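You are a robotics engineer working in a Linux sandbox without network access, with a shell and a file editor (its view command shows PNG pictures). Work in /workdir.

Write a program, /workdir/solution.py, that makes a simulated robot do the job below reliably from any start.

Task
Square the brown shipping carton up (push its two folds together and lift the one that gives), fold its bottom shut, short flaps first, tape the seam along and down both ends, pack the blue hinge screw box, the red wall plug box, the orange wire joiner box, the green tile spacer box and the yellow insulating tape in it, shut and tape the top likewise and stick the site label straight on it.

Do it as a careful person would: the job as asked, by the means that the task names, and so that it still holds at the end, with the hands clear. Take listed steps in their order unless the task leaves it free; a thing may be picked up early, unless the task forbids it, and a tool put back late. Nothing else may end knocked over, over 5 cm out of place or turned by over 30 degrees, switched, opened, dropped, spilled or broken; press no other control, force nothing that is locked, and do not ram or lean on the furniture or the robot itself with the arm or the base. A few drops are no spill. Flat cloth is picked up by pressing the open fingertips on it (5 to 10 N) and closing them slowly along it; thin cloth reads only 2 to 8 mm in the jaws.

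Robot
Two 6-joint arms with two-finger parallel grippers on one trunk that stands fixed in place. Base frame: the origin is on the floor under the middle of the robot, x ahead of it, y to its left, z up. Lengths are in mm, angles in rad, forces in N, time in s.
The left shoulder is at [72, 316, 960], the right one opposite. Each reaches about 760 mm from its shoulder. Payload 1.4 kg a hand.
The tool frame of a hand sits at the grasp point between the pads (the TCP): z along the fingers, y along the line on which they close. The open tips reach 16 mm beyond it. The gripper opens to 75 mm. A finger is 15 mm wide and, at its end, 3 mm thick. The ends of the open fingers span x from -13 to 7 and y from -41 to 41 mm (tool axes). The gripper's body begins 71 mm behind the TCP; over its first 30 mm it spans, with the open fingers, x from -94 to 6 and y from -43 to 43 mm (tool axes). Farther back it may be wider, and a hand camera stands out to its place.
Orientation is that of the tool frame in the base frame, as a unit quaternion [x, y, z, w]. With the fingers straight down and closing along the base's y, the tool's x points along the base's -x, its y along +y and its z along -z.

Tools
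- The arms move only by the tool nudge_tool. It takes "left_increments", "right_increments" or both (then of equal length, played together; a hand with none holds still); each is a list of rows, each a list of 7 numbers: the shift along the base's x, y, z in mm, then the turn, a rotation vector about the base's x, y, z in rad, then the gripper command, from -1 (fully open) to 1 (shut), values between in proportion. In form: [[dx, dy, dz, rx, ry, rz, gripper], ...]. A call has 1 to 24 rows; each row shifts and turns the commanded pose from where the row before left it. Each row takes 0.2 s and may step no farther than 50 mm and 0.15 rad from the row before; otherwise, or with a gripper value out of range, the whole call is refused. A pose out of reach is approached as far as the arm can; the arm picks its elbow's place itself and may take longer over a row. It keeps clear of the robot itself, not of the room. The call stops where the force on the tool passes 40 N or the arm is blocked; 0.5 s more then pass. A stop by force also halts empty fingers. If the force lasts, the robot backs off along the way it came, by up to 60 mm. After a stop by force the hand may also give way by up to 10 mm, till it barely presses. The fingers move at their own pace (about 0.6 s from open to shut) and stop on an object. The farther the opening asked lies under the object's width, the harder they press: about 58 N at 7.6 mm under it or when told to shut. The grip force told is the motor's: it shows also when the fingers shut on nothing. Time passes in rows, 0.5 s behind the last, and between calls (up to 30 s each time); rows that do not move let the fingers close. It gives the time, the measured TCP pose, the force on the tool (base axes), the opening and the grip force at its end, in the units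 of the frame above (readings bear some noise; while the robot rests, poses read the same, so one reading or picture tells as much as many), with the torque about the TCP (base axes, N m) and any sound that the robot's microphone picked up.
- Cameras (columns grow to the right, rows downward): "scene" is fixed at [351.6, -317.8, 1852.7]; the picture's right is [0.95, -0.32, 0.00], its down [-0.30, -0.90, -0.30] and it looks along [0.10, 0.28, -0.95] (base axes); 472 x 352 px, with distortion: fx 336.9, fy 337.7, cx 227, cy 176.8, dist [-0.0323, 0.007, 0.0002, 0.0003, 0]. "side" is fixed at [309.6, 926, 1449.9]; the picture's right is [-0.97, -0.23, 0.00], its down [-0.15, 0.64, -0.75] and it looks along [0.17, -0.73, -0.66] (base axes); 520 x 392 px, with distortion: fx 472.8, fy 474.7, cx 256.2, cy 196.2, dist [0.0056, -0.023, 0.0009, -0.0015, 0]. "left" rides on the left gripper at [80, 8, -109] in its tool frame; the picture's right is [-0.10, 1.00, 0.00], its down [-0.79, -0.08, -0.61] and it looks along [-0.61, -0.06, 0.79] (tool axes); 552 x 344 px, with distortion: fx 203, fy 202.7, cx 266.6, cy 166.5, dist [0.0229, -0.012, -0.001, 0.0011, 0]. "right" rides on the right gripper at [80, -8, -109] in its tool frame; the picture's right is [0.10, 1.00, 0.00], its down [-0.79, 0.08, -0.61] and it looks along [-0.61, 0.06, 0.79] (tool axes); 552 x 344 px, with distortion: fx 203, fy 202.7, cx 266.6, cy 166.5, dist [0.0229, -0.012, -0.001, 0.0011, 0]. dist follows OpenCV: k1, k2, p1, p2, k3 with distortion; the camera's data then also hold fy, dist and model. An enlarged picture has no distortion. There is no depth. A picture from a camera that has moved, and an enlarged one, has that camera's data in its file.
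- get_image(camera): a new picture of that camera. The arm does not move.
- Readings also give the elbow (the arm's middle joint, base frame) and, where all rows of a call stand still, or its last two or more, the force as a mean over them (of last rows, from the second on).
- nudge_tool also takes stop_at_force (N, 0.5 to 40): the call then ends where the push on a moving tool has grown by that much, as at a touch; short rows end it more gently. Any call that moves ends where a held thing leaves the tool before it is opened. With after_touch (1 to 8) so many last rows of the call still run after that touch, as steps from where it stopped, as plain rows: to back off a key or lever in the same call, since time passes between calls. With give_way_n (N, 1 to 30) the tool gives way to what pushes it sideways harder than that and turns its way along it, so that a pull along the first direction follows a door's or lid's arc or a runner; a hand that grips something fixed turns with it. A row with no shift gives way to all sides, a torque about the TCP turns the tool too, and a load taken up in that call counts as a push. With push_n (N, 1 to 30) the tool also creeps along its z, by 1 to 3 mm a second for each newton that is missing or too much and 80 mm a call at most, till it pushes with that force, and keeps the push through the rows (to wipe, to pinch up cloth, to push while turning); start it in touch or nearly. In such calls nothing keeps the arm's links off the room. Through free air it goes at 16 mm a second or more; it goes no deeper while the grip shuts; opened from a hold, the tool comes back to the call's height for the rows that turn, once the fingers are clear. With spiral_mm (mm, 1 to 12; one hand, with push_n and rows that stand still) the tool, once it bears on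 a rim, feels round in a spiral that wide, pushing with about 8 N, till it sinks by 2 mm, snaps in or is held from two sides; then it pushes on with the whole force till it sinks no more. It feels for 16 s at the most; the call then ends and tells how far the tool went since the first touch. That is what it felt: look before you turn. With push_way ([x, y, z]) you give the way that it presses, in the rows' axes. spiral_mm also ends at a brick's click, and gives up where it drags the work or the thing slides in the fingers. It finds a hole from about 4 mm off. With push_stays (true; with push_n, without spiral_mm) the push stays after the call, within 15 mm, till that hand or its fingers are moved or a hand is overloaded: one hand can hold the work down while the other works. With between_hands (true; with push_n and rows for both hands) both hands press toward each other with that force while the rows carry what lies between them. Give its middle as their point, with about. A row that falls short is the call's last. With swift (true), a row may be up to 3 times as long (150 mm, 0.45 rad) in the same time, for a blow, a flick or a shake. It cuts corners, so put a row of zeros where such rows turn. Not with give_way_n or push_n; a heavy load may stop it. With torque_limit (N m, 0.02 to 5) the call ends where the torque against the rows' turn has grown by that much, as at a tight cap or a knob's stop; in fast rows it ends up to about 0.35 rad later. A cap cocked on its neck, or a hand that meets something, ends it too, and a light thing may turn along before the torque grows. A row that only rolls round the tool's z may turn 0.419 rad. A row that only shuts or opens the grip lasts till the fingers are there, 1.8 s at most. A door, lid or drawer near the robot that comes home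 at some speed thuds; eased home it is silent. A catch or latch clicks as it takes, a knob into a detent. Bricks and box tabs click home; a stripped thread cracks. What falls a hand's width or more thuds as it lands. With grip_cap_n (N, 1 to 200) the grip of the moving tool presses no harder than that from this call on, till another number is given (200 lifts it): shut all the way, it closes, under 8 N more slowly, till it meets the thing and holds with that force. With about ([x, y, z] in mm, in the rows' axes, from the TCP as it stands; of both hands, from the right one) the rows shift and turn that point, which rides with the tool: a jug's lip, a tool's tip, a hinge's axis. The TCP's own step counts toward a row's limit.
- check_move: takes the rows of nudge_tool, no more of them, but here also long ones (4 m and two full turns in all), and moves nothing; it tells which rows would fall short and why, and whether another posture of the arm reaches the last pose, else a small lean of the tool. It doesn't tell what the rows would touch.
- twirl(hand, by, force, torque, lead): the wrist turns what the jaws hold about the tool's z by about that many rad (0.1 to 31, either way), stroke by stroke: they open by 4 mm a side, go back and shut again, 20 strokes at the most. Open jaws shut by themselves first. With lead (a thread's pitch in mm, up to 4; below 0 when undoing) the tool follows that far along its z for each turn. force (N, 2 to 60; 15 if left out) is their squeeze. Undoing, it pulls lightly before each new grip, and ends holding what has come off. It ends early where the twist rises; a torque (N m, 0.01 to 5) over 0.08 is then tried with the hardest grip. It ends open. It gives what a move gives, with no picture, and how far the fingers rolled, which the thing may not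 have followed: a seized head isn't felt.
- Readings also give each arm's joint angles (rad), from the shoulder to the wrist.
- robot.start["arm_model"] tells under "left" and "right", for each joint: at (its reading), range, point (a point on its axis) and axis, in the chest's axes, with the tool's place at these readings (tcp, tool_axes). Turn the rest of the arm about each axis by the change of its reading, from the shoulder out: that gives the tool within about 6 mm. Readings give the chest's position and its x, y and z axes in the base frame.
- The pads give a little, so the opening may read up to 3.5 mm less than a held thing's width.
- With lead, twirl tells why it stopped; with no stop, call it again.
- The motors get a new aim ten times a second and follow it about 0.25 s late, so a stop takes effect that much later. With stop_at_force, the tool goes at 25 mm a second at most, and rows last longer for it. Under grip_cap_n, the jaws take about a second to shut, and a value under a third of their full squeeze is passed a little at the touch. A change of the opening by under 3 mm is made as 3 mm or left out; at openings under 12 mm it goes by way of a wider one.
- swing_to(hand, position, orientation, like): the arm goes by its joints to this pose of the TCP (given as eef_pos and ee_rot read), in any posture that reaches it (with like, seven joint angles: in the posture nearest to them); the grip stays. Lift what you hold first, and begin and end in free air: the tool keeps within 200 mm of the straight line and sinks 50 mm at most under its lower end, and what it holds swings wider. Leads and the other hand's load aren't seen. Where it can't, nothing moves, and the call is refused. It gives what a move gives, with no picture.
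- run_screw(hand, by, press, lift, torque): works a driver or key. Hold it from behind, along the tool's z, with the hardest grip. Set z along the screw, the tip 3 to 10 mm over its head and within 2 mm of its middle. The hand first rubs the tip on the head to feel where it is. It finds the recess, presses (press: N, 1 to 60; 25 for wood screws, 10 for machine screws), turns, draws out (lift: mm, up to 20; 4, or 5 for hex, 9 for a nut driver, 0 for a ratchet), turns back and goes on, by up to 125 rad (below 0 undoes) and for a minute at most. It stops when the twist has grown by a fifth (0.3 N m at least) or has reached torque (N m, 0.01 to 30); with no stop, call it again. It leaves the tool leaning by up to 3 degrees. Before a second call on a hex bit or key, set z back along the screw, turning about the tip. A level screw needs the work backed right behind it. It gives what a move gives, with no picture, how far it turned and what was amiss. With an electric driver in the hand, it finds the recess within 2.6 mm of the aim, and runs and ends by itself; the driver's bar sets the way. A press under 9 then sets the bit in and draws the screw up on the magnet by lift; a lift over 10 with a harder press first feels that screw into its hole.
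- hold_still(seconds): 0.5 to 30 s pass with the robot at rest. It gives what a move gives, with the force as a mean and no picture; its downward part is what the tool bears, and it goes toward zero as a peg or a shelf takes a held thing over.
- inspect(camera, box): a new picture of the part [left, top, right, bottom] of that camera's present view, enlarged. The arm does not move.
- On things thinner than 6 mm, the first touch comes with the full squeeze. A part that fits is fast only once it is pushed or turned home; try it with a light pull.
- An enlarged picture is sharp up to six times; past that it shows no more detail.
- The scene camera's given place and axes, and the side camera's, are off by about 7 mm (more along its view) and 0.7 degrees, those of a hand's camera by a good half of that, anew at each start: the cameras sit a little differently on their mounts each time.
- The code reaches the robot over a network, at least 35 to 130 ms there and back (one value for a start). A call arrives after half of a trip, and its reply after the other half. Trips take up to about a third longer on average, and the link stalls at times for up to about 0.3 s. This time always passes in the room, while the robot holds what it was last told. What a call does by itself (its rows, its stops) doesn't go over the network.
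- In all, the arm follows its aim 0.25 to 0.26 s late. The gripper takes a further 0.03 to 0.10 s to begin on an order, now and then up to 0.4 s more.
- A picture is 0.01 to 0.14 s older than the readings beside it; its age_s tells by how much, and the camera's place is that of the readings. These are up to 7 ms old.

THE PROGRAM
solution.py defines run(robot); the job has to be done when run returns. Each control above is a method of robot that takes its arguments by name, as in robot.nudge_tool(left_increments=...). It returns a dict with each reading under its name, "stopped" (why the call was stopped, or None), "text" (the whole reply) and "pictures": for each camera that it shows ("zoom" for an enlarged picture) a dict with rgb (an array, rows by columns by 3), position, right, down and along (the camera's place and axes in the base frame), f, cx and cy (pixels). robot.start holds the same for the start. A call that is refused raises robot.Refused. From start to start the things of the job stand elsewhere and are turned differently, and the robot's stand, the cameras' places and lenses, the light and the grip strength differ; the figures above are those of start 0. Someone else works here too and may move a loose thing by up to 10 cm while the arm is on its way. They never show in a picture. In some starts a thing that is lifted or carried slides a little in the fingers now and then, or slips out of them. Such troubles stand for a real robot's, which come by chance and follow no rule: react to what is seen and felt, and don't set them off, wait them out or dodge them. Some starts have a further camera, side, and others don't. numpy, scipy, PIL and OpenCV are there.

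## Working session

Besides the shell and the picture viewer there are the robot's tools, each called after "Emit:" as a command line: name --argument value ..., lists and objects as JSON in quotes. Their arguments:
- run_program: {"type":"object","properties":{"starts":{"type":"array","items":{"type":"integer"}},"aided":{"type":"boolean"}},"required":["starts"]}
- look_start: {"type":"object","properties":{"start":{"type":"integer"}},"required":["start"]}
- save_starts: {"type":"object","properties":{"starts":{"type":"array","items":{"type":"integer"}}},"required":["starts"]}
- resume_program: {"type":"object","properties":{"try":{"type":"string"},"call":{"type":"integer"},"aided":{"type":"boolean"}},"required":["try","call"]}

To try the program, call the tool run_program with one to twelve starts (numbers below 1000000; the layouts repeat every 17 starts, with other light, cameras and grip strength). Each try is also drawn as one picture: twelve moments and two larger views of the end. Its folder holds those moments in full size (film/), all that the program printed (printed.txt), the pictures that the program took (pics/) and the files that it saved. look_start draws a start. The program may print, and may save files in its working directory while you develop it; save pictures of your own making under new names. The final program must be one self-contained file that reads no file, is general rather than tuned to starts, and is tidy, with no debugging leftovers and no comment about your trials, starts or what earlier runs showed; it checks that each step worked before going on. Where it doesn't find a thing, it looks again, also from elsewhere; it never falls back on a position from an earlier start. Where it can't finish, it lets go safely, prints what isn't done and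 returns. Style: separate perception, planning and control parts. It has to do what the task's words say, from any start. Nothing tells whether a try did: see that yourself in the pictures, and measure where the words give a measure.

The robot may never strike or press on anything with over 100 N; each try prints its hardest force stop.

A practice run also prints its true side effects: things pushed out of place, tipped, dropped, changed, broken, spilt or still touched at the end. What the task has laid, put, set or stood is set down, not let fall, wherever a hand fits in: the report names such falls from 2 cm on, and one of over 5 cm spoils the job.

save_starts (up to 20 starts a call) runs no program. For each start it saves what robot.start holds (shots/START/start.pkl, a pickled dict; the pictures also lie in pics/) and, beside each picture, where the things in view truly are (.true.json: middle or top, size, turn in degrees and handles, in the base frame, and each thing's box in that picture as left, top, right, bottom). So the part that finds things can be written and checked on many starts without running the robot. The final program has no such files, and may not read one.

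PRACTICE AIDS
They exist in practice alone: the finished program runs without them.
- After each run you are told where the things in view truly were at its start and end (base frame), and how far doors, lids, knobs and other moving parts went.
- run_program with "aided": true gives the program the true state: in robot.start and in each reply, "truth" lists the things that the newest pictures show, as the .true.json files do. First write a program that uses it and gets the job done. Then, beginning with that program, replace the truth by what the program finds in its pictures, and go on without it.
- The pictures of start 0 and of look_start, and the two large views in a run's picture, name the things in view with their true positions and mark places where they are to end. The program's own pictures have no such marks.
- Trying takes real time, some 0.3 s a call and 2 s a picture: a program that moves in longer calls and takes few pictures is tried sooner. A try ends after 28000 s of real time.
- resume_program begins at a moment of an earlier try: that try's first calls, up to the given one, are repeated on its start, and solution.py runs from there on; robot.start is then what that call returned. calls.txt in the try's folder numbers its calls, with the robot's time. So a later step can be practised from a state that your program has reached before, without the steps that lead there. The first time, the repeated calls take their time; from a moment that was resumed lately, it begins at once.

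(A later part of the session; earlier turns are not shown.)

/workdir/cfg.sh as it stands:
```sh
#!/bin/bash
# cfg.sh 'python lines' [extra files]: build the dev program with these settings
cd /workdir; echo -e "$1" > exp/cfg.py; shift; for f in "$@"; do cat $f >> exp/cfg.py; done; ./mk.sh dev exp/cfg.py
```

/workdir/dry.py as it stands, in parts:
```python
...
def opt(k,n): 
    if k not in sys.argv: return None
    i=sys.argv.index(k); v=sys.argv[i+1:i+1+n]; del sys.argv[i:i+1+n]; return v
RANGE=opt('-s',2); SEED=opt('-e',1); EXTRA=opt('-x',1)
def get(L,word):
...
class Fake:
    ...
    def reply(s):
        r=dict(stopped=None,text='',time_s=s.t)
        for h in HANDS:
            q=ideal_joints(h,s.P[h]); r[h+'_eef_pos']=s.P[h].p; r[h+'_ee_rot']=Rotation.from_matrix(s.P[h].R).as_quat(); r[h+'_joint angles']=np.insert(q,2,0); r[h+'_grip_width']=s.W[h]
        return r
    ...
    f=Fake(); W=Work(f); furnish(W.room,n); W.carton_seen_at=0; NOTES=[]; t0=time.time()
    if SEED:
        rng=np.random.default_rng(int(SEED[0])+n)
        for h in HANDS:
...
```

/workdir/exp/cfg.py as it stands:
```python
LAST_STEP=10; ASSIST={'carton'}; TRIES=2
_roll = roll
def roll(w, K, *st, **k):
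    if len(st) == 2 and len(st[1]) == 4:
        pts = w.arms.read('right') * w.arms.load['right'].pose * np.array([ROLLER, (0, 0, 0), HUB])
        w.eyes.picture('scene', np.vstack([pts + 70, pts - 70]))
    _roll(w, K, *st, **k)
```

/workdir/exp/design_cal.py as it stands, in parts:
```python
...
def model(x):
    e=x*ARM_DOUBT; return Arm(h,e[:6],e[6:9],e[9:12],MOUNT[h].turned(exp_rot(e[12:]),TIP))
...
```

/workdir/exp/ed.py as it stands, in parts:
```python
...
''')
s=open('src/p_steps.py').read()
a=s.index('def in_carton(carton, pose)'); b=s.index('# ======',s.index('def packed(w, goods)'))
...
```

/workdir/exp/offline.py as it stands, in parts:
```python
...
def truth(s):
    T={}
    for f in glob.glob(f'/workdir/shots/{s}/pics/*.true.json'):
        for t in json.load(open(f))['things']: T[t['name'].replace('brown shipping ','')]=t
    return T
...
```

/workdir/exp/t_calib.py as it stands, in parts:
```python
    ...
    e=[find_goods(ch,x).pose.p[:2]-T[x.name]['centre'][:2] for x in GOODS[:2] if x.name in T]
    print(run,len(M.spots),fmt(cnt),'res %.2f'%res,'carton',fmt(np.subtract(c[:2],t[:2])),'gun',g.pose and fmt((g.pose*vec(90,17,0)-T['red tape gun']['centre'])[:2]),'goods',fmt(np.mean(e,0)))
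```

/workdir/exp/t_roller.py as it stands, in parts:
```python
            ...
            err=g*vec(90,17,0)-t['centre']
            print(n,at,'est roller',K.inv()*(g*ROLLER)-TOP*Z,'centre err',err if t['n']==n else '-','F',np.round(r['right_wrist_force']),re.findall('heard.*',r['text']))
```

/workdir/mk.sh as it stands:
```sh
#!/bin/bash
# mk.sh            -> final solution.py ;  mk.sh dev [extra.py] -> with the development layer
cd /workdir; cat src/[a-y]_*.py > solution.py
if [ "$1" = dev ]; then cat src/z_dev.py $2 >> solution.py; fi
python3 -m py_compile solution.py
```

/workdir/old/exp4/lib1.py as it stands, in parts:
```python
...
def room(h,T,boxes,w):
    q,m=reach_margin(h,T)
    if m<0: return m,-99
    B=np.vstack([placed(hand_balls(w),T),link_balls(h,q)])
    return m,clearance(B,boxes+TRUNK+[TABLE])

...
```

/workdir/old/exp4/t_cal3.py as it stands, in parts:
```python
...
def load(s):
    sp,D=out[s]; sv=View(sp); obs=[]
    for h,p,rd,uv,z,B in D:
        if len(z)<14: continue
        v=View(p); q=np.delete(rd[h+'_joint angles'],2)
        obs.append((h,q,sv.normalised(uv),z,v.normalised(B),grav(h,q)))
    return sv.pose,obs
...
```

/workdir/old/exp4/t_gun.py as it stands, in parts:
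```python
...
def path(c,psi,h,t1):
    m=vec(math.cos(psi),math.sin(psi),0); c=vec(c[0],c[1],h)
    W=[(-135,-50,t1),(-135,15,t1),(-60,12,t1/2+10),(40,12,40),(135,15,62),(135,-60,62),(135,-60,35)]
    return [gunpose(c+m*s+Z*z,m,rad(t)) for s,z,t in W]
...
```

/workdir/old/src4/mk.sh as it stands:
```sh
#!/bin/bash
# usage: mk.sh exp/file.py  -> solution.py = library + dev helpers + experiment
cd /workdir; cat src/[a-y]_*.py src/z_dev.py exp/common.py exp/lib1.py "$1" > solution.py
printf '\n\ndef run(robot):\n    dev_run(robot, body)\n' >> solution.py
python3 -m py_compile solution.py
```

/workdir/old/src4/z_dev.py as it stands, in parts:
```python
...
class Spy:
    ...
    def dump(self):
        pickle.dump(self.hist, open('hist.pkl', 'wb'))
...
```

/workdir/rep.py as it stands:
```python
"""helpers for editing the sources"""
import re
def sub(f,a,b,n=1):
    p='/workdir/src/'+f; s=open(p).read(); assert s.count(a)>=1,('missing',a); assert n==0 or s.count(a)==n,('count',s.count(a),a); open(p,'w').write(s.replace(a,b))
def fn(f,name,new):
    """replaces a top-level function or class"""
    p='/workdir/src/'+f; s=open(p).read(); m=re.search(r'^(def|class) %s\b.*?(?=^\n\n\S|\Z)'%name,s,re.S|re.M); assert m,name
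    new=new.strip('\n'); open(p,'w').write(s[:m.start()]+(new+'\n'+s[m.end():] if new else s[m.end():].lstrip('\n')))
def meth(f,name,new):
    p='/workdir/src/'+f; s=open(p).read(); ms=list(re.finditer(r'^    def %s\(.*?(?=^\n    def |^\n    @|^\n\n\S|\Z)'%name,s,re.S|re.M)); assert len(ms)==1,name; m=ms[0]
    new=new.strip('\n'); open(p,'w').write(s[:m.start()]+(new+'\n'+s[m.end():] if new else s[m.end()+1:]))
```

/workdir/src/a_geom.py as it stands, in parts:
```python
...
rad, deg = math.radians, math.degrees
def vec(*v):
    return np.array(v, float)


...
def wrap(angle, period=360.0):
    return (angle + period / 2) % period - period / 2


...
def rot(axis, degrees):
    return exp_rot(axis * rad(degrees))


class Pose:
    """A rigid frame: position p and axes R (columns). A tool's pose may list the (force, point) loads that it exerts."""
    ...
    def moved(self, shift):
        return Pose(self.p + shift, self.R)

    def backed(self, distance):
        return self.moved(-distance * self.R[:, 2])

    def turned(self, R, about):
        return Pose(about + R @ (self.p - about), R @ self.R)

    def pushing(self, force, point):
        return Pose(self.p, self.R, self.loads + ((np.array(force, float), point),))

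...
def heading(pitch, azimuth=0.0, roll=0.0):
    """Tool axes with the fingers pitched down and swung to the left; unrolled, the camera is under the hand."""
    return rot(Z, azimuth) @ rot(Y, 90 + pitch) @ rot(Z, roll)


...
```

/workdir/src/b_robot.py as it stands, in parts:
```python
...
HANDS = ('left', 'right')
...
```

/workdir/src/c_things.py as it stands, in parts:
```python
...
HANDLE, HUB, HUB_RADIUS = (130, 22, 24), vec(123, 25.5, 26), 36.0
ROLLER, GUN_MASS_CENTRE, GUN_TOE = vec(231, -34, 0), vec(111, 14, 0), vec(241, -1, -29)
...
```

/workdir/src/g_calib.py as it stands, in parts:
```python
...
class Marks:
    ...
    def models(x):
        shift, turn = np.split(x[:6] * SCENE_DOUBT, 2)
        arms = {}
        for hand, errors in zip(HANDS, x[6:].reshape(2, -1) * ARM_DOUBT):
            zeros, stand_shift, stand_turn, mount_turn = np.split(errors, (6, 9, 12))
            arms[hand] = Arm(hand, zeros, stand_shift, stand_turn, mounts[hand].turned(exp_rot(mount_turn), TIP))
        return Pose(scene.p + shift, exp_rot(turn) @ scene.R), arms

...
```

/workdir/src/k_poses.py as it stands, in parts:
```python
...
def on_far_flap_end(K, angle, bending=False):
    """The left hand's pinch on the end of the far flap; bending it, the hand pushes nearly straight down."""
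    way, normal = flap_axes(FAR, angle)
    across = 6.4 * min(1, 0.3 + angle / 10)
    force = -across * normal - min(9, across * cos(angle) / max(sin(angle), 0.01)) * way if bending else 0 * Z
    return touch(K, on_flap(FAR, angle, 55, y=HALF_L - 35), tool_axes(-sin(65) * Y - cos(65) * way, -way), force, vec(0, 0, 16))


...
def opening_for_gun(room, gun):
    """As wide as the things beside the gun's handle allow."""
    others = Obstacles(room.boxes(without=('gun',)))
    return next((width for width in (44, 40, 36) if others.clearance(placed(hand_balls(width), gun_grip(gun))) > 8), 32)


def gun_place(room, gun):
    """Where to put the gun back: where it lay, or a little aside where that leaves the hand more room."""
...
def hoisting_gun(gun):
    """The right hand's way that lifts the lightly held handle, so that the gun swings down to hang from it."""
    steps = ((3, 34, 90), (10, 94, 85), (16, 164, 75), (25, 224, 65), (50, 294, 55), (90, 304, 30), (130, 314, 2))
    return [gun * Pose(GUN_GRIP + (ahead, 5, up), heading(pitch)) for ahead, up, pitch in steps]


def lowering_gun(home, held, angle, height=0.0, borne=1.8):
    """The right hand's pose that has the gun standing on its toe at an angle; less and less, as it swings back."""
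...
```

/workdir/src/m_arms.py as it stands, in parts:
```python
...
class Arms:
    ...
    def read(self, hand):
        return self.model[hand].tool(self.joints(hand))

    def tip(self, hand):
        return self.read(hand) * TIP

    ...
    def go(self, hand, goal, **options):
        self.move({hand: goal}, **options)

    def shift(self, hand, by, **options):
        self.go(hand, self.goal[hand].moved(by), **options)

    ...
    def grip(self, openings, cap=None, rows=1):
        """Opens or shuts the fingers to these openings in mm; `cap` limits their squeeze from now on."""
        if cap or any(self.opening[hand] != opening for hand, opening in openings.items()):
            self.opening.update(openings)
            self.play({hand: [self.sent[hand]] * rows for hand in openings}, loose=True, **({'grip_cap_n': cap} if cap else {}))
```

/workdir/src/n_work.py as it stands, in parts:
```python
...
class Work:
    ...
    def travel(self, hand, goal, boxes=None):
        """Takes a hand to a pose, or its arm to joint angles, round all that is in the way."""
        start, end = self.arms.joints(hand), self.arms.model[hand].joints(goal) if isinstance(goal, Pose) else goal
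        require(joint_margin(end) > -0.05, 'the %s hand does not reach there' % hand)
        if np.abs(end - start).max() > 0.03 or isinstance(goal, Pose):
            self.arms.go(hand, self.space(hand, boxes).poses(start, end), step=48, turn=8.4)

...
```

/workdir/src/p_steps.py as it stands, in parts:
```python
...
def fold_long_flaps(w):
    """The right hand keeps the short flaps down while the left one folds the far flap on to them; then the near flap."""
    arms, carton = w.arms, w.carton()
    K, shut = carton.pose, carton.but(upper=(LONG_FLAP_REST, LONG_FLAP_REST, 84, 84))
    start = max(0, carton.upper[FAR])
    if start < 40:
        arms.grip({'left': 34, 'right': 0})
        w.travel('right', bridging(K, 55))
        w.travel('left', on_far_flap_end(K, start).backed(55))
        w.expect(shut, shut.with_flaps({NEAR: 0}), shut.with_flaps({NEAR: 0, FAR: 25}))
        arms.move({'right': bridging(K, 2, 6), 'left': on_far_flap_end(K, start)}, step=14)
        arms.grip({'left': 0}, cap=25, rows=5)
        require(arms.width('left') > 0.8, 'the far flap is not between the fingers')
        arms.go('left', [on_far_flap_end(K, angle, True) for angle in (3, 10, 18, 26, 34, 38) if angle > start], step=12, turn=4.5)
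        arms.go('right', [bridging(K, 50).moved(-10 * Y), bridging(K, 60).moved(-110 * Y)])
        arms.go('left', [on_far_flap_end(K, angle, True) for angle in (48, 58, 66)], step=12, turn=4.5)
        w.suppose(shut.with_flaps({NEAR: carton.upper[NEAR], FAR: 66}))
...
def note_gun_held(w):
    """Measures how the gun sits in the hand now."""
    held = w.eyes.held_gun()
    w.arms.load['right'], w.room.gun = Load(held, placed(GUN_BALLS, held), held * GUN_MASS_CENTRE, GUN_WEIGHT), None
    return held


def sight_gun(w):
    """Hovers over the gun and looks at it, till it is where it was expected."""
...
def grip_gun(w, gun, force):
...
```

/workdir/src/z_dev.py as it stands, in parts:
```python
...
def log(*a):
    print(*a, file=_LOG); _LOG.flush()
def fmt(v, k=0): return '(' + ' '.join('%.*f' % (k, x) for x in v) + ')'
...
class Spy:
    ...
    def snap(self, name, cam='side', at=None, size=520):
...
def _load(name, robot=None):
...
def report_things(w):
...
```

```bash
cd /workdir && export OMP_NUM_THREADS=1 && python3 - <<'E'
from rep import *
sub('p_steps.py',"w.travel('left', on_far_flap_end(K, start).backed(55))","w.travel('left', on_far_flap_end(K, start).moved(50 * K.R[:, 1]))")
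s=open('dry.py').read()
s=s.replace("EXTRA=opt('-x',1)","EXTRA=opt('-x',1); MODELS=opt('-m',1)")
s=s.replace("    if SEED:\n","""    if MODELS:
        M=pickle.load(open('/workdir/exp/models.pkl','rb')); m=M[(n+int(MODELS[0]))%len(M)]
        for h in HANDS: W.arms.model[h].__dict__.update(zeros=m[h][0],stand=Pose(*m[h][1]))
    if SEED:
""")
open('dry.py','w').write(s)
E
cat > exp/mkmodels.py <<'E'
exec(open('/workdir/exp/offline.py').read())
M={}
for d in sorted(glob.glob('/workdir/runs/0[6-9]*')+glob.glob('/workdir/runs/1*')):
    C=sorted(glob.glob(d+'/ck_*.pkl'),key=os.path.getmtime)
    try: w=_load(C[-1])[2]
    except Exception: continue
    if np.ndim(w.arms.model['left'].zeros): M[d.split('start')[1]]={h:(a.zeros,(a.stand.p,a.stand.R)) for h,a in w.arms.model.items()}
pickle.dump(list(M.values()),open('/workdir/exp/models.pkl','wb')); print(list(M))
E
python3 exp/mkmodels.py; (./dry.py 0 1 2 3 4 5 6 7 -m 0 > /tmp/d1.txt &  ./dry.py 8 9 10 11 12 13 14 15 16 -m 0 > /tmp/d2.txt; wait); grep -h ' [lr]m[0-9]\|FAIL\|RECOV\|gap' /tmp/d1.txt /tmp/d2.txt | sort -n | cut -c1-150
```

```text
['0', '3', '6', '8', '12', '2', '1', '4', '5', '10', '7']
3 stand_up:12 lm3 L10:-13 L12:-12 L13:-13 L14:-12 L15:-10
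3 stand_up:12 lm3 L1:-12 L2:-13 L3:-12 L4:-10 L6:0 L7:-15
3 stand_up:5 lm3 L4:3
```

```bash
cd /workdir && cat > exp/g10.py <<'E'
LAST_STEP = 0
PIV = vec(-3, 0, 10)
def tilting(gun, dz, angle, pitch, borne):
    point = gun.turned(rot(gun.R[:, 1], angle), gun * GUN_TOE) * vec(-26, 0, dz - 10)
    axes = heading(pitch, gun.yaw)
    return Pose(point - axes @ PIV, axes).pushing(borne * Z, point)
def hstr(h): return 'x %.0f zc %.1f pitch %.0f' % (h.p[0], h.p[2] - h.p[0] * h.R[2, 0] / h.R[0, 0], -deg(math.atan2(h.R[2, 0], h.R[0, 0])))
def after_step(w, i):
    global GUN_GRIP
    A = w.arms; report_things(w)
    for dz, path, cap in ((3, 'H1', 20), (3, 'H0', 20), (7, 'H1', 20), (-3, 'H1', 28), (3, 'H2', 28)):
        GUN_GRIP = vec(-29, 0, dz)
        gun = sight_gun(w); w.gun_home = home = w.gun_home or gun_place(w.room, gun)
        grip_gun(w, gun, 9); z0 = A.tip('right')[2]
        if path == 'H0': way = hoisting_gun(gun)
        elif path == 'H1': way = [tilting(gun, dz, a, 90 - a * 88 / 70, 2.2 + a / 70) for a in (7, 14, 22, 30, 38, 46, 54, 62, 70)]
        else: way = [tilting(gun, dz, a, p, b) for a, p, b in ((7, 90, 2.2), (14, 88, 2.2), (25, 82, 2.3), (38, 72, 2.5), (50, 60, 2.5), (60, 45, 1), (66, 25, 0), (70, 2, -1))]
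        A.go('right', way, step=14, turn=4)
        A.grip({'right': 0}, cap=200, rows=3)
        h1 = note_gun_held(w)
        A.shift('right', 60 * Z)
        held = note_gun_held(w)
        A.load['right'], w.room.gun = None, home
        A.go('right', [lowering_gun(home, held, 68, 60), lowering_gun(home, held, 68)], step=10)
        A.grip({'right': 0}, cap=cap, rows=3)
        A.go('right', [lowering_gun(home, held, a, borne=0.5 if a else 0) for a in (60, 52, 44, 36, 28, 20, 12, 5, 0)], step=14, turn=5)
        z1 = A.tip('right')[2]; F = A.reply['right_wrist_force']
        SPY.snap('down', 'scene', at=home * vec(80, 0, 0), size=500)
        t0 = dict(SPY.truth['red tape gun'])
        A.grip({'right': opening_for_gun(w.room, home)}); A.shift('right', 90 * Z)
        g = sight_gun(w)
        log('RESULT dz %d %s cap %d: tip z %.0f | %s | %s | end tip z %.0f F %s tilt %s | off home %s %.1f' % (dz, path, cap, z0, hstr(h1), hstr(held), z1, fmt(F), t0['tilt'], fmt(g * HUB - home * HUB), wrap(g.yaw - home.yaw)))
E
./cfg.sh "TRIES=1" exp/g10.py && echo built
```

```text
built
```

Emit:
run_program --starts '[1,3,6,9]' --aided true

```text
start 1: the program ran to its end; ended at 232 s after 233 calls; force stops 0; side effects: none; picture: runs/073_start1/film.png
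truly, at the start (base frame, mm): brown shipping carton middle [470.0, 50.0, 742.0], turned -90.0 degrees; blue hinge screw box middle [350.0, 421.0, 759.0], turned -91.0 degrees; brown shipping carton inside top [425.0, 50.0, 828.0], turned -90.0 degrees; red wall plug box middle [390.0, 245.0, 760.0], turned -2.0 degrees; orange wire joiner box middle [492.0, 441.0, 758.0], turned -33.0 degrees; green tile spacer box middle [606.0, 247.0, 757.0], turned 48.0 degrees; yellow insulating tape middle [635.0, 362.0, 749.0], turned -11.0 degrees; site label middle [390.0, -465.0, 815.0], turned -90.0 degrees; brown shipping carton back bottom flap middle [376.0, -120.0, 752.0], turned to 0.0 degrees (shut 90.0, open 0.0); brown shipping carton right bottom flap middle [380.0, -155.0, 745.0], turned to -0.0 degrees (shut 90.0, open 0.0); brown shipping carton left bottom flap middle [380.0, 85.0, 749.0], turned to 0.0 degrees (shut 90.0, open 0.0); brown shipping carton front bottom flap middle [376.0, 50.0, 742.0], turned to 0.0 degrees (shut 90.0, open 0.0); brown shipping carton back wall middle [470.0, -120.0, 752.0], turned to 178.0 degrees (shut 90.0, open 0.0); brown shipping carton left wall middle [470.0, 85.0, 749.0], turned to 2.0 degrees (shut 90.0, open 0.0); brown shipping carton right wall middle [470.0, -155.0, 745.0], turned to 2.0 degrees (shut 90.0, open 0.0); brown shipping carton left top flap middle [560.0, 85.0, 749.0], turned to 0.0 degrees (shut 90.0, open 0.0)
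truly, at the end (base frame, mm): brown shipping carton middle [470.0, 50.0, 742.0], turned -90.0 degrees; blue hinge screw box middle [350.0, 421.0, 759.0], turned -91.0 degrees; brown shipping carton inside top [425.0, 50.0, 828.0], turned -90.0 degrees; red wall plug box middle [390.0, 245.0, 760.0], turned -2.0 degrees; orange wire joiner box middle [492.0, 441.0, 758.0], turned -33.0 degrees; green tile spacer box middle [606.0, 247.0, 757.0], turned 48.0 degrees; yellow insulating tape middle [635.0, 362.0, 749.0], turned -11.0 degrees; site label middle [390.0, -465.0, 815.0], turned -90.0 degrees; label feeder middle [416.0, -465.0, 777.0], turned -90.0 degrees; red tape gun middle [544.0, -451.0, 827.0], turned -114.0 degrees
truly, parts that move: brown shipping carton back bottom flap turns from 90 (shut) to 0 (open) degrees: 0 at the start, 0 to 0 on the way, 0 at the end; brown shipping carton right bottom flap turns from 90 (shut) to 0 (open) degrees: -0 at the start, -0 to -0 on the way, -0 at the end; brown shipping carton left bottom flap turns from 90 (shut) to 0 (open) degrees: 0 at the start, 0 to 0 on the way, 0 at the end; brown shipping carton front bottom flap turns from 90 (shut) to 0 (open) degrees: 0 at the start, 0 to 0 on the way, 0 at the end; brown shipping carton back wall turns from 90 (shut) to 0 (open) degrees: 178 at the start, 178 to 178 on the way, 178 at the end; brown shipping carton left wall turns from 90 (shut) to 0 (open) degrees: 2 at the start, 2 to 2 on the way, 2 at the end; brown shipping carton right wall turns from 90 (shut) to 0 (open) degrees: 2 at the start, 2 to 2 on the way, 2 at the end; brown shipping carton left top flap turns from 90 (shut) to 0 (open) degrees: 0 at the start, 0 to 0 on the way, 0 at the end
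reached the end, cpu 22

start 3: the program ran to its end; ended at 128 s after 108 calls; force stops 0; side effects: none; picture: runs/073_start3/film.png
truly, at the start (base frame, mm): brown shipping carton middle [405.0, -25.0, 742.0], turned -73.0 degrees; blue hinge screw box middle [632.0, 261.0, 759.0], turned 175.0 degrees; brown shipping carton inside top [362.0, -38.0, 828.0], turned -73.0 degrees; red wall plug box middle [317.0, 290.0, 760.0], turned 79.0 degrees; orange wire joiner box middle [415.0, 285.0, 758.0], turned -32.0 degrees; green tile spacer box middle [428.0, 180.0, 757.0], turned 72.0 degrees; yellow insulating tape middle [676.0, 352.0, 749.0], turned 29.0 degrees; site label middle [512.0, -556.0, 815.0], turned -129.0 degrees; brown shipping carton left wall middle [395.0, 9.0, 749.0], turned to 2.0 degrees (shut 90.0, open 0.0); brown shipping carton left top flap middle [481.0, 35.0, 749.0], turned to 0.0 degrees (shut 90.0, open 0.0); brown shipping carton left bottom flap middle [309.0, -18.0, 749.0], turned to 0.0 degrees (shut 90.0, open 0.0); brown shipping carton front top flap middle [495.0, 3.0, 742.0], turned to 0.0 degrees (shut 90.0, open 0.0); brown shipping carton right bottom flap middle [380.0, -247.0, 745.0], turned to -0.0 degrees (shut 90.0, open 0.0); brown shipping carton front bottom flap middle [315.0, -53.0, 742.0], turned to 0.0 degrees (shut 90.0, open 0.0); brown shipping carton back bottom flap middle [366.0, -215.0, 752.0], turned to 0.0 degrees (shut 90.0, open 0.0); red tape gun middle [530.0, -385.0, 769.0], turned 10.0 degrees
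truly, at the end (base frame, mm): brown shipping carton middle [405.0, -25.0, 742.0], turned -73.0 degrees; blue hinge screw box middle [632.0, 261.0, 759.0], turned 175.0 degrees; brown shipping carton inside top [362.0, -38.0, 828.0], turned -73.0 degrees; red wall plug box middle [317.0, 290.0, 760.0], turned 79.0 degrees; orange wire joiner box middle [415.0, 285.0, 758.0], turned -32.0 degrees; green tile spacer box middle [428.0, 180.0, 757.0], turned 72.0 degrees; yellow insulating tape middle [676.0, 352.0, 749.0], turned 29.0 degrees; site label middle [512.0, -556.0, 815.0], turned -129.0 degrees; label feeder middle [532.0, -572.0, 777.0], turned -129.0 degrees; brown shipping carton back bottom flap middle [366.0, -215.0, 752.0], turned to 0.0 degrees (shut 90.0, open 0.0); red tape gun middle [628.0, -506.0, 827.0], turned -72.0 degrees
truly, parts that move: brown shipping carton left wall turns from 90 (shut) to 0 (open) degrees: 2 at the start, 2 to 2 on the way, 2 at the end; brown shipping carton left top flap turns from 90 (shut) to 0 (open) degrees: 0 at the start, 0 to 0 on the way, 0 at the end; brown shipping carton left bottom flap turns from 90 (shut) to 0 (open) degrees: 0 at the start, 0 to 0 on the way, 0 at the end; brown shipping carton front top flap turns from 90 (shut) to 0 (open) degrees: 0 at the start, 0 to 0 on the way, 0 at the end; brown shipping carton right bottom flap turns from 90 (shut) to 0 (open) degrees: -0 at the start, -0 to -0 on the way, -0 at the end; brown shipping carton front bottom flap turns from 90 (shut) to 0 (open) degrees: 0 at the start, 0 to 0 on the way, 0 at the end; brown shipping carton back bottom flap turns from 90 (shut) to 0 (open) degrees: 0 at the start, 0 to 0 on the way, 0 at the end; brown shipping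 carton back wall turns from 90 (shut) to 0 (open) degrees: 178 at the start, 178 to 178 on the way, 178 at the end
reached the end, cpu 19

start 6: the program ran to its end; ended at 174 s after 166 calls; force stops 0; side effects: px gun on the floor; picture: runs/073_start6/film.png
truly, at the start (base frame, mm): brown shipping carton middle [381.0, 43.0, 742.0], turned -83.0 degrees; blue hinge screw box middle [375.0, 400.0, 759.0], turned -103.0 degrees; brown shipping carton inside top [337.0, 38.0, 828.0], turned -83.0 degrees; red wall plug box middle [339.0, 281.0, 760.0], turned -111.0 degrees; orange wire joiner box middle [573.0, 176.0, 758.0], turned 96.0 degrees; green tile spacer box middle [454.0, 230.0, 757.0], turned 12.0 degrees; yellow insulating tape middle [524.0, 382.0, 749.0], turned 116.0 degrees; site label middle [334.0, -505.0, 815.0], turned -113.0 degrees; brown shipping carton back bottom flap middle [308.0, -137.0, 752.0], turned to 0.0 degrees (shut 90.0, open 0.0); brown shipping carton front bottom flap middle [288.0, 32.0, 742.0], turned to 0.0 degrees (shut 90.0, open 0.0); brown shipping carton left bottom flap middle [288.0, 67.0, 749.0], turned to 0.0 degrees (shut 90.0, open 0.0); brown shipping carton back wall middle [401.0, -126.0, 752.0], turned to 178.0 degrees (shut 90.0, open 0.0); brown shipping carton left wall middle [377.0, 78.0, 749.0], turned to 2.0 degrees (shut 90.0, open 0.0); brown shipping carton back top flap middle [495.0, -114.0, 752.0], turned to 0.0 degrees (shut 90.0, open 0.0); brown shipping carton front top flap middle [474.0, 54.0, 742.0], turned to 0.0 degrees (shut 90.0, open 0.0); brown shipping carton left top flap middle [466.0, 89.0, 749.0], turned to 0.0 degrees (shut 90.0, open 0.0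)
truly, at the end (base frame, mm): brown shipping carton middle [381.0, 43.0, 742.0], turned -83.0 degrees; blue hinge screw box middle [375.0, 400.0, 759.0], turned -103.0 degrees; brown shipping carton inside top [337.0, 38.0, 828.0], turned -83.0 degrees; red wall plug box middle [339.0, 281.0, 760.0], turned -111.0 degrees; orange wire joiner box middle [573.0, 176.0, 758.0], turned 96.0 degrees; green tile spacer box middle [454.0, 230.0, 757.0], turned 12.0 degrees; yellow insulating tape middle [524.0, 382.0, 749.0], turned 116.0 degrees; site label middle [334.0, -506.0, 815.0], turned -113.0 degrees; label feeder middle [358.0, -516.0, 777.0], turned -113.0 degrees
truly, parts that move: brown shipping carton back bottom flap turns from 90 (shut) to 0 (open) degrees: 0 at the start, 0 to 0 on the way, 0 at the end; brown shipping carton front bottom flap turns from 90 (shut) to 0 (open) degrees: 0 at the start, 0 to 0 on the way, 0 at the end; brown shipping carton left bottom flap turns from 90 (shut) to 0 (open) degrees: 0 at the start, 0 to 0 on the way, 0 at the end; brown shipping carton back wall turns from 90 (shut) to 0 (open) degrees: 178 at the start, 178 to 178 on the way, 178 at the end; brown shipping carton left wall turns from 90 (shut) to 0 (open) degrees: 2 at the start, 2 to 2 on the way, 2 at the end; brown shipping carton back top flap turns from 90 (shut) to 0 (open) degrees: 0 at the start, 0 to 0 on the way, 0 at the end; brown shipping carton front top flap turns from 90 (shut) to 0 (open) degrees: 0 at the start, 0 to 0 on the way, 0 at the end; brown shipping carton left top flap turns from 90 (shut) to 0 (open) degrees: 0 at the start, 0 to 0 on the way, 0 at the end
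gave up at 0 finding the things the tape gun is not to be found

start 9: the program ran to its end; ended at 247 s after 245 calls; force stops 0; side effects: none; picture: runs/073_start9/film.png
truly, at the start (base frame, mm): brown shipping carton middle [437.0, 26.0, 742.0], turned -83.0 degrees; blue hinge screw box middle [430.0, 354.0, 759.0], turned 91.0 degrees; brown shipping carton inside top [393.0, 20.0, 828.0], turned -83.0 degrees; red wall plug box middle [337.0, 292.0, 760.0], turned -115.0 degrees; orange wire joiner box middle [633.0, 298.0, 758.0], turned 80.0 degrees; green tile spacer box middle [538.0, 265.0, 757.0], turned 119.0 degrees; yellow insulating tape middle [641.0, 445.0, 749.0], turned 59.0 degrees; site label middle [450.0, -507.0, 815.0], turned -78.0 degrees; brown shipping carton front bottom flap middle [344.0, 14.0, 742.0], turned to 0.0 degrees (shut 90.0, open 0.0); brown shipping carton back bottom flap middle [366.0, -155.0, 752.0], turned to 0.0 degrees (shut 90.0, open 0.0); brown shipping carton left bottom flap middle [344.0, 49.0, 749.0], turned to 0.0 degrees (shut 90.0, open 0.0); brown shipping carton right bottom flap middle [374.0, -189.0, 745.0], turned to -0.0 degrees (shut 90.0, open 0.0); brown shipping carton left wall middle [433.0, 61.0, 749.0], turned to 2.0 degrees (shut 90.0, open 0.0); brown shipping carton back wall middle [459.0, -143.0, 752.0], turned to 178.0 degrees (shut 90.0, open 0.0); brown shipping carton right wall middle [464.0, -178.0, 745.0], turned to 2.0 degrees (shut 90.0, open 0.0); brown shipping carton front top flap middle [530.0, 38.0, 742.0], turned to 0.0 degrees (shut 90.0, open 0.0)
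truly, at the end (base frame, mm): brown shipping carton middle [437.0, 26.0, 746.0], turned -82.0 degrees; blue hinge screw box middle [430.0, 354.0, 759.0], turned 91.0 degrees; brown shipping carton inside top [393.0, 17.0, 833.0], turned -82.0 degrees; red wall plug box middle [337.0, 292.0, 760.0], turned -115.0 degrees; orange wire joiner box middle [633.0, 298.0, 758.0], turned 80.0 degrees; green tile spacer box middle [538.0, 265.0, 757.0], turned 119.0 degrees; yellow insulating tape middle [641.0, 445.0, 749.0], turned 59.0 degrees; site label middle [450.0, -507.0, 815.0], turned -78.0 degrees; label feeder middle [476.0, -502.0, 777.0], turned -78.0 degrees; red tape gun middle [366.0, -313.0, 768.0], turned 178.0 degrees
truly, parts that move: brown shipping carton front bottom flap turns from 90 (shut) to 0 (open) degrees: 0 at the start, 0 to 0 on the way, 0 at the end; brown shipping carton back bottom flap turns from 90 (shut) to 0 (open) degrees: 0 at the start, 0 to 0.4 on the way, 0.4 at the end; brown shipping carton left bottom flap turns from 90 (shut) to 0 (open) degrees: 0 at the start, 0 to 0 on the way, 0 at the end; brown shipping carton right bottom flap turns from 90 (shut) to 0 (open) degrees: -0 at the start, -0.1 to -0 on the way, -0 at the end; brown shipping carton left wall turns from 90 (shut) to 0 (open) degrees: 2 at the start, 2 to 2 on the way, 2 at the end; brown shipping carton back wall turns from 90 (shut) to 0 (open) degrees: 178 at the start, 178 to 178 on the way, 178 at the end; brown shipping carton right wall turns from 90 (shut) to 0 (open) degrees: 2 at the start, 2 to 2 on the way, 2 at the end; brown shipping carton front top flap turns from 90 (shut) to 0 (open) degrees: 0 at the start, 0 to 0 on the way, 0 at the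 end
reached the end, cpu 21
```

```bash
cd /workdir && ./lg 073 0 0 'RESULT|####|stopped|TROUBLE' | cut -c1-230; ./lg 073_3 0 0 | tail -14 | cut -c1-150; cat runs/073_start3/printed.txt | head -5; cat sheet.py | head -30
```

```text
##### 073_start1
RESULT dz 3 H1 cap 20: tip z 755 | x 19 zc 9.4 pitch -27 | x 19 zc 9.4 pitch -27 | end tip z 762 F (-4 0 2) tilt 1 | off home (4 -7 0) -0.6
RESULT dz 3 H0 cap 20: tip z 753 | x 24 zc 7.4 pitch -22 | x 24 zc 7.4 pitch -21 | end tip z 764 F (-3 0 3) tilt 1 | off home (4 -10 0) -0.7
RESULT dz 7 H1 cap 20: tip z 759 | x 23 zc 6.0 pitch -27 | x 23 zc 5.9 pitch -28 | end tip z 765 F (-3 -1 6) tilt 0 | off home (8 -7 0) -0.5
#223 after_step:18 R(558 -393 933) e(183 -47 166) F(2 0 2) w29.9 stopped in row 24 (right hand): the arm was blocked; the commanded pose is now the measured one
##### 073_start3
#98 after_step:18 R(601 -427 967) e(183 -2 206) F(-1 0 -1) w22.4 stopped in row 24 (right hand): the arm was blocked; the commanded pose is now the measured one
##### 073_start6
RESULT dz 3 H1 cap 20: tip z 755 | x 21 zc 7.2 pitch -23 | x 21 zc 7.3 pitch -24 | end tip z 762 F (-1 -2 0) tilt 1 | off home (5 -8 0) 0.1
   !! TROUBLE at sight_gun:7 the tape gun is not to be found
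##### 073_start9
RESULT dz 3 H1 cap 20: tip z 754 | x 18 zc 9.3 pitch -27 | x 18 zc 9.7 pitch -27 | end tip z 762 F (-3 0 0) tilt 2 | off home (4 -2 0) 0.1
RESULT dz 3 H0 cap 20: tip z 755 | x 20 zc 5.6 pitch -26 | x 20 zc 5.7 pitch -26 | end tip z 761 F (-2 0 0) tilt 1 | off home (7 -3 0) 0.6
RESULT dz 7 H1 cap 20: tip z 758 | x 21 zc 5.8 pitch -28 | x 21 zc 5.8 pitch -28 | end tip z 760 F (-2 -1 2) tilt 1 | off home (4 -3 0) 0.4
#235 after_step:18 R(447 -337 813) e(39 -9 45) F(-3 1 -3) w22.0 stopped in row 24 (right hand): the arm was blocked; the commanded pose is now the measured one
#80 grip_gun:8 R(417 -425 754) e(-1 0 2) F(0 0 0) w22.1
#82 after_step:10 R(583 -401 987) e(-36 -9 -10) F(-1 1 -3) w22.0
#84 after_step:10 R(617 -394 999) e(-3 -2 2) F(-2 1 -2) w22.0
#86 after_step:11 R(618 -392 998) e(-1 -1 1) F(-2 0 -4) w21.8
#90 after_step:13 R(619 -394 1053) e(0 -2 -5) F(-2 0 -5) w21.8
#94 after_step:16 R(617 -391 996) e(-2 1 -2) F(1 -1 -1) w21.8
#96 after_step:17 R(617 -391 996) e(-2 0 -3) F(0 0 -3) w21.8
#98 after_step:18 R(601 -427 967) e(183 -2 206) F(-1 0 -1) w22.4 stopped in row 24 (right hand): the arm was blocked; the commanded pose is now the me
#100 recover:3 L(86 507 1012) e(2 -1 -1) F(0 1 0) w75.0 R(602 -426 968) e(0 1 1) F(-1 1 0) w22.3
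#102 recover:5 L(85 507 1012) e(1 -1 -1) F(0 1 1) w75.0 R(589 -419 950) e(-12 8 -16) F(-1 1 0) w37.2
#104 recover:9 L(288 513 1068) e(1 -1 -2) F(-1 0 0) w75.0
#106 recover:9 R(276 -511 1048) e(-9 2 -19) F(1 -1 1) w37.2
#108 run:16 R(276 -511 1048) e(-9 2 -19) F(0 -1 0) w37.2
== end (resume at 108)
reached the end, cpu 19
#!/usr/bin/env python3
# usage: sheet.py [run|-] [pattern] [cols] [width] -> v/a.png, contact sheet of the snaps of a run
import sys,glob,cv2,numpy as np,os,re
a=sys.argv[1:]+[None]*4
runs=sorted(glob.glob('/workdir/runs/*'),key=lambda s:int(os.path.basename(s).split('_')[0]))
n,_,st=(a[0] or '-').partition('_')
run=runs[-1] if n=='-' else [r for r in runs if int(os.path.basename(r).split('_')[0])==int(n) and (not st or r.split('start')[1]==st)][0]
fs=[f for f in sorted(glob.glob(run+'/s[0-9]*.png')) if re.search(a[1] or '.',os.path.basename(f))]
cols=int(a[2] or 3); W=int(a[3] or 520); H=W*3//4
ims=[]
for f in fs:
    im=cv2.imread(f); k=min(W/im.shape[1],H/im.shape[0]); im=cv2.resize(im,None,fx=k,fy=k,interpolation=cv2.INTER_CUBIC if k>1 else cv2.INTER_AREA)
    g=min(2.0,230/np.percentile(im,99.5)); im=(255*np.clip(im*g/255,0,1)**0.8).astype(np.uint8)
    o=np.zeros((H,W,3),np.uint8); o[:im.shape[0],:im.shape[1]]=im[:H,:W]
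    cv2.putText(o,os.path.basename(f)[1:-4],(4,14),0,0.5,(0,255,255),1); ims.append(o)
while len(ims)%cols: ims.append(ims[0]*0)
cv2.imwrite('/workdir/v/a.png',np.vstack([np.hstack(ims[i:i+cols]) for i in range(0,len(ims),cols)]))
print(run,len(fs))
```

```bash
cd /workdir && ls && wc -l src/*.py && cat mk.sh cfg.sh && cat exp/g10.py
```

```text
__pycache__
bak
br
cfg.sh
dry.py
exp
lg
mk.sh
old
ov
pics
pv.py
rep.py
runs
sheet.py
shots
solution.py
src
start0
v
   161 src/a_geom.py
   112 src/b_robot.py
   108 src/c_things.py
   104 src/d_camera.py
    90 src/e_find.py
   173 src/f_edges.py
   109 src/g_calib.py
    60 src/h_eyes.py
   137 src/j_route.py
   322 src/k_poses.py
   124 src/m_arms.py
    88 src/n_work.py
   588 src/p_steps.py
    57 src/q_run.py
   187 src/z_dev.py
  2420 total
#!/bin/bash
# mk.sh            -> final solution.py ;  mk.sh dev [extra.py] -> with the development layer
cd /workdir; cat src/[a-y]_*.py > solution.py
if [ "$1" = dev ]; then cat src/z_dev.py $2 >> solution.py; fi
python3 -m py_compile solution.py
#!/bin/bash
# cfg.sh 'python lines' [extra files]: build the dev program with these settings
cd /workdir; echo -e "$1" > exp/cfg.py; shift; for f in "$@"; do cat $f >> exp/cfg.py; done; ./mk.sh dev exp/cfg.py
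LAST_STEP = 0
PIV = vec(-3, 0, 10)
def tilting(gun, dz, angle, pitch, borne):
    point = gun.turned(rot(gun.R[:, 1], angle), gun * GUN_TOE) * vec(-26, 0, dz - 10)
    axes = heading(pitch, gun.yaw)
    return Pose(point - axes @ PIV, axes).pushing(borne * Z, point)
def hstr(h): return 'x %.0f zc %.1f pitch %.0f' % (h.p[0], h.p[2] - h.p[0] * h.R[2, 0] / h.R[0, 0], -deg(math.atan2(h.R[2, 0], h.R[0, 0])))
def after_step(w, i):
    global GUN_GRIP
    A = w.arms; report_things(w)
    for dz, path, cap in ((3, 'H1', 20), (3, 'H0', 20), (7, 'H1', 20), (-3, 'H1', 28), (3, 'H2', 28)):
        GUN_GRIP = vec(-29, 0, dz)
        gun = sight_gun(w); w.gun_home = home = w.gun_home or gun_place(w.room, gun)
        grip_gun(w, gun, 9); z0 = A.tip('right')[2]
        if path == 'H0': way = hoisting_gun(gun)
        elif path == 'H1': way = [tilting(gun, dz, a, 90 - a * 88 / 70, 2.2 + a / 70) for a in (7, 14, 22, 30, 38, 46, 54, 62, 70)]
        else: way = [tilting(gun, dz, a, p, b) for a, p, b in ((7, 90, 2.2), (14, 88, 2.2), (25, 82, 2.3), (38, 72, 2.5), (50, 60, 2.5), (60, 45, 1), (66, 25, 0), (70, 2, -1))]
        A.go('right', way, step=14, turn=4)
        A.grip({'right': 0}, cap=200, rows=3)
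        h1 = note_gun_held(w)
        A.shift('right', 60 * Z)
        held = note_gun_held(w)
        A.load['right'], w.room.gun = None, home
        A.go('right', [lowering_gun(home, held, 68, 60), lowering_gun(home, held, 68)], step=10)
        A.grip({'right': 0}, cap=cap, rows=3)
        A.go('right', [lowering_gun(home, held, a, borne=0.5 if a else 0) for a in (60, 52, 44, 36, 28, 20, 12, 5, 0)], step=14, turn=5)
        z1 = A.tip('right')[2]; F = A.reply['right_wrist_force']
        SPY.snap('down', 'scene', at=home * vec(80, 0, 0), size=500)
        t0 = dict(SPY.truth['red tape gun'])
        A.grip({'right': opening_for_gun(w.room, home)}); A.shift('right', 90 * Z)
        g = sight_gun(w)
        log('RESULT dz %d %s cap %d: tip z %.0f | %s | %s | end tip z %.0f F %s tilt %s | off home %s %.1f' % (dz, path, cap, z0, hstr(h1), hstr(held), z1, fmt(F), t0['tilt'], fmt(g * HUB - home * HUB), wrap(g.yaw - home.yaw)))
```

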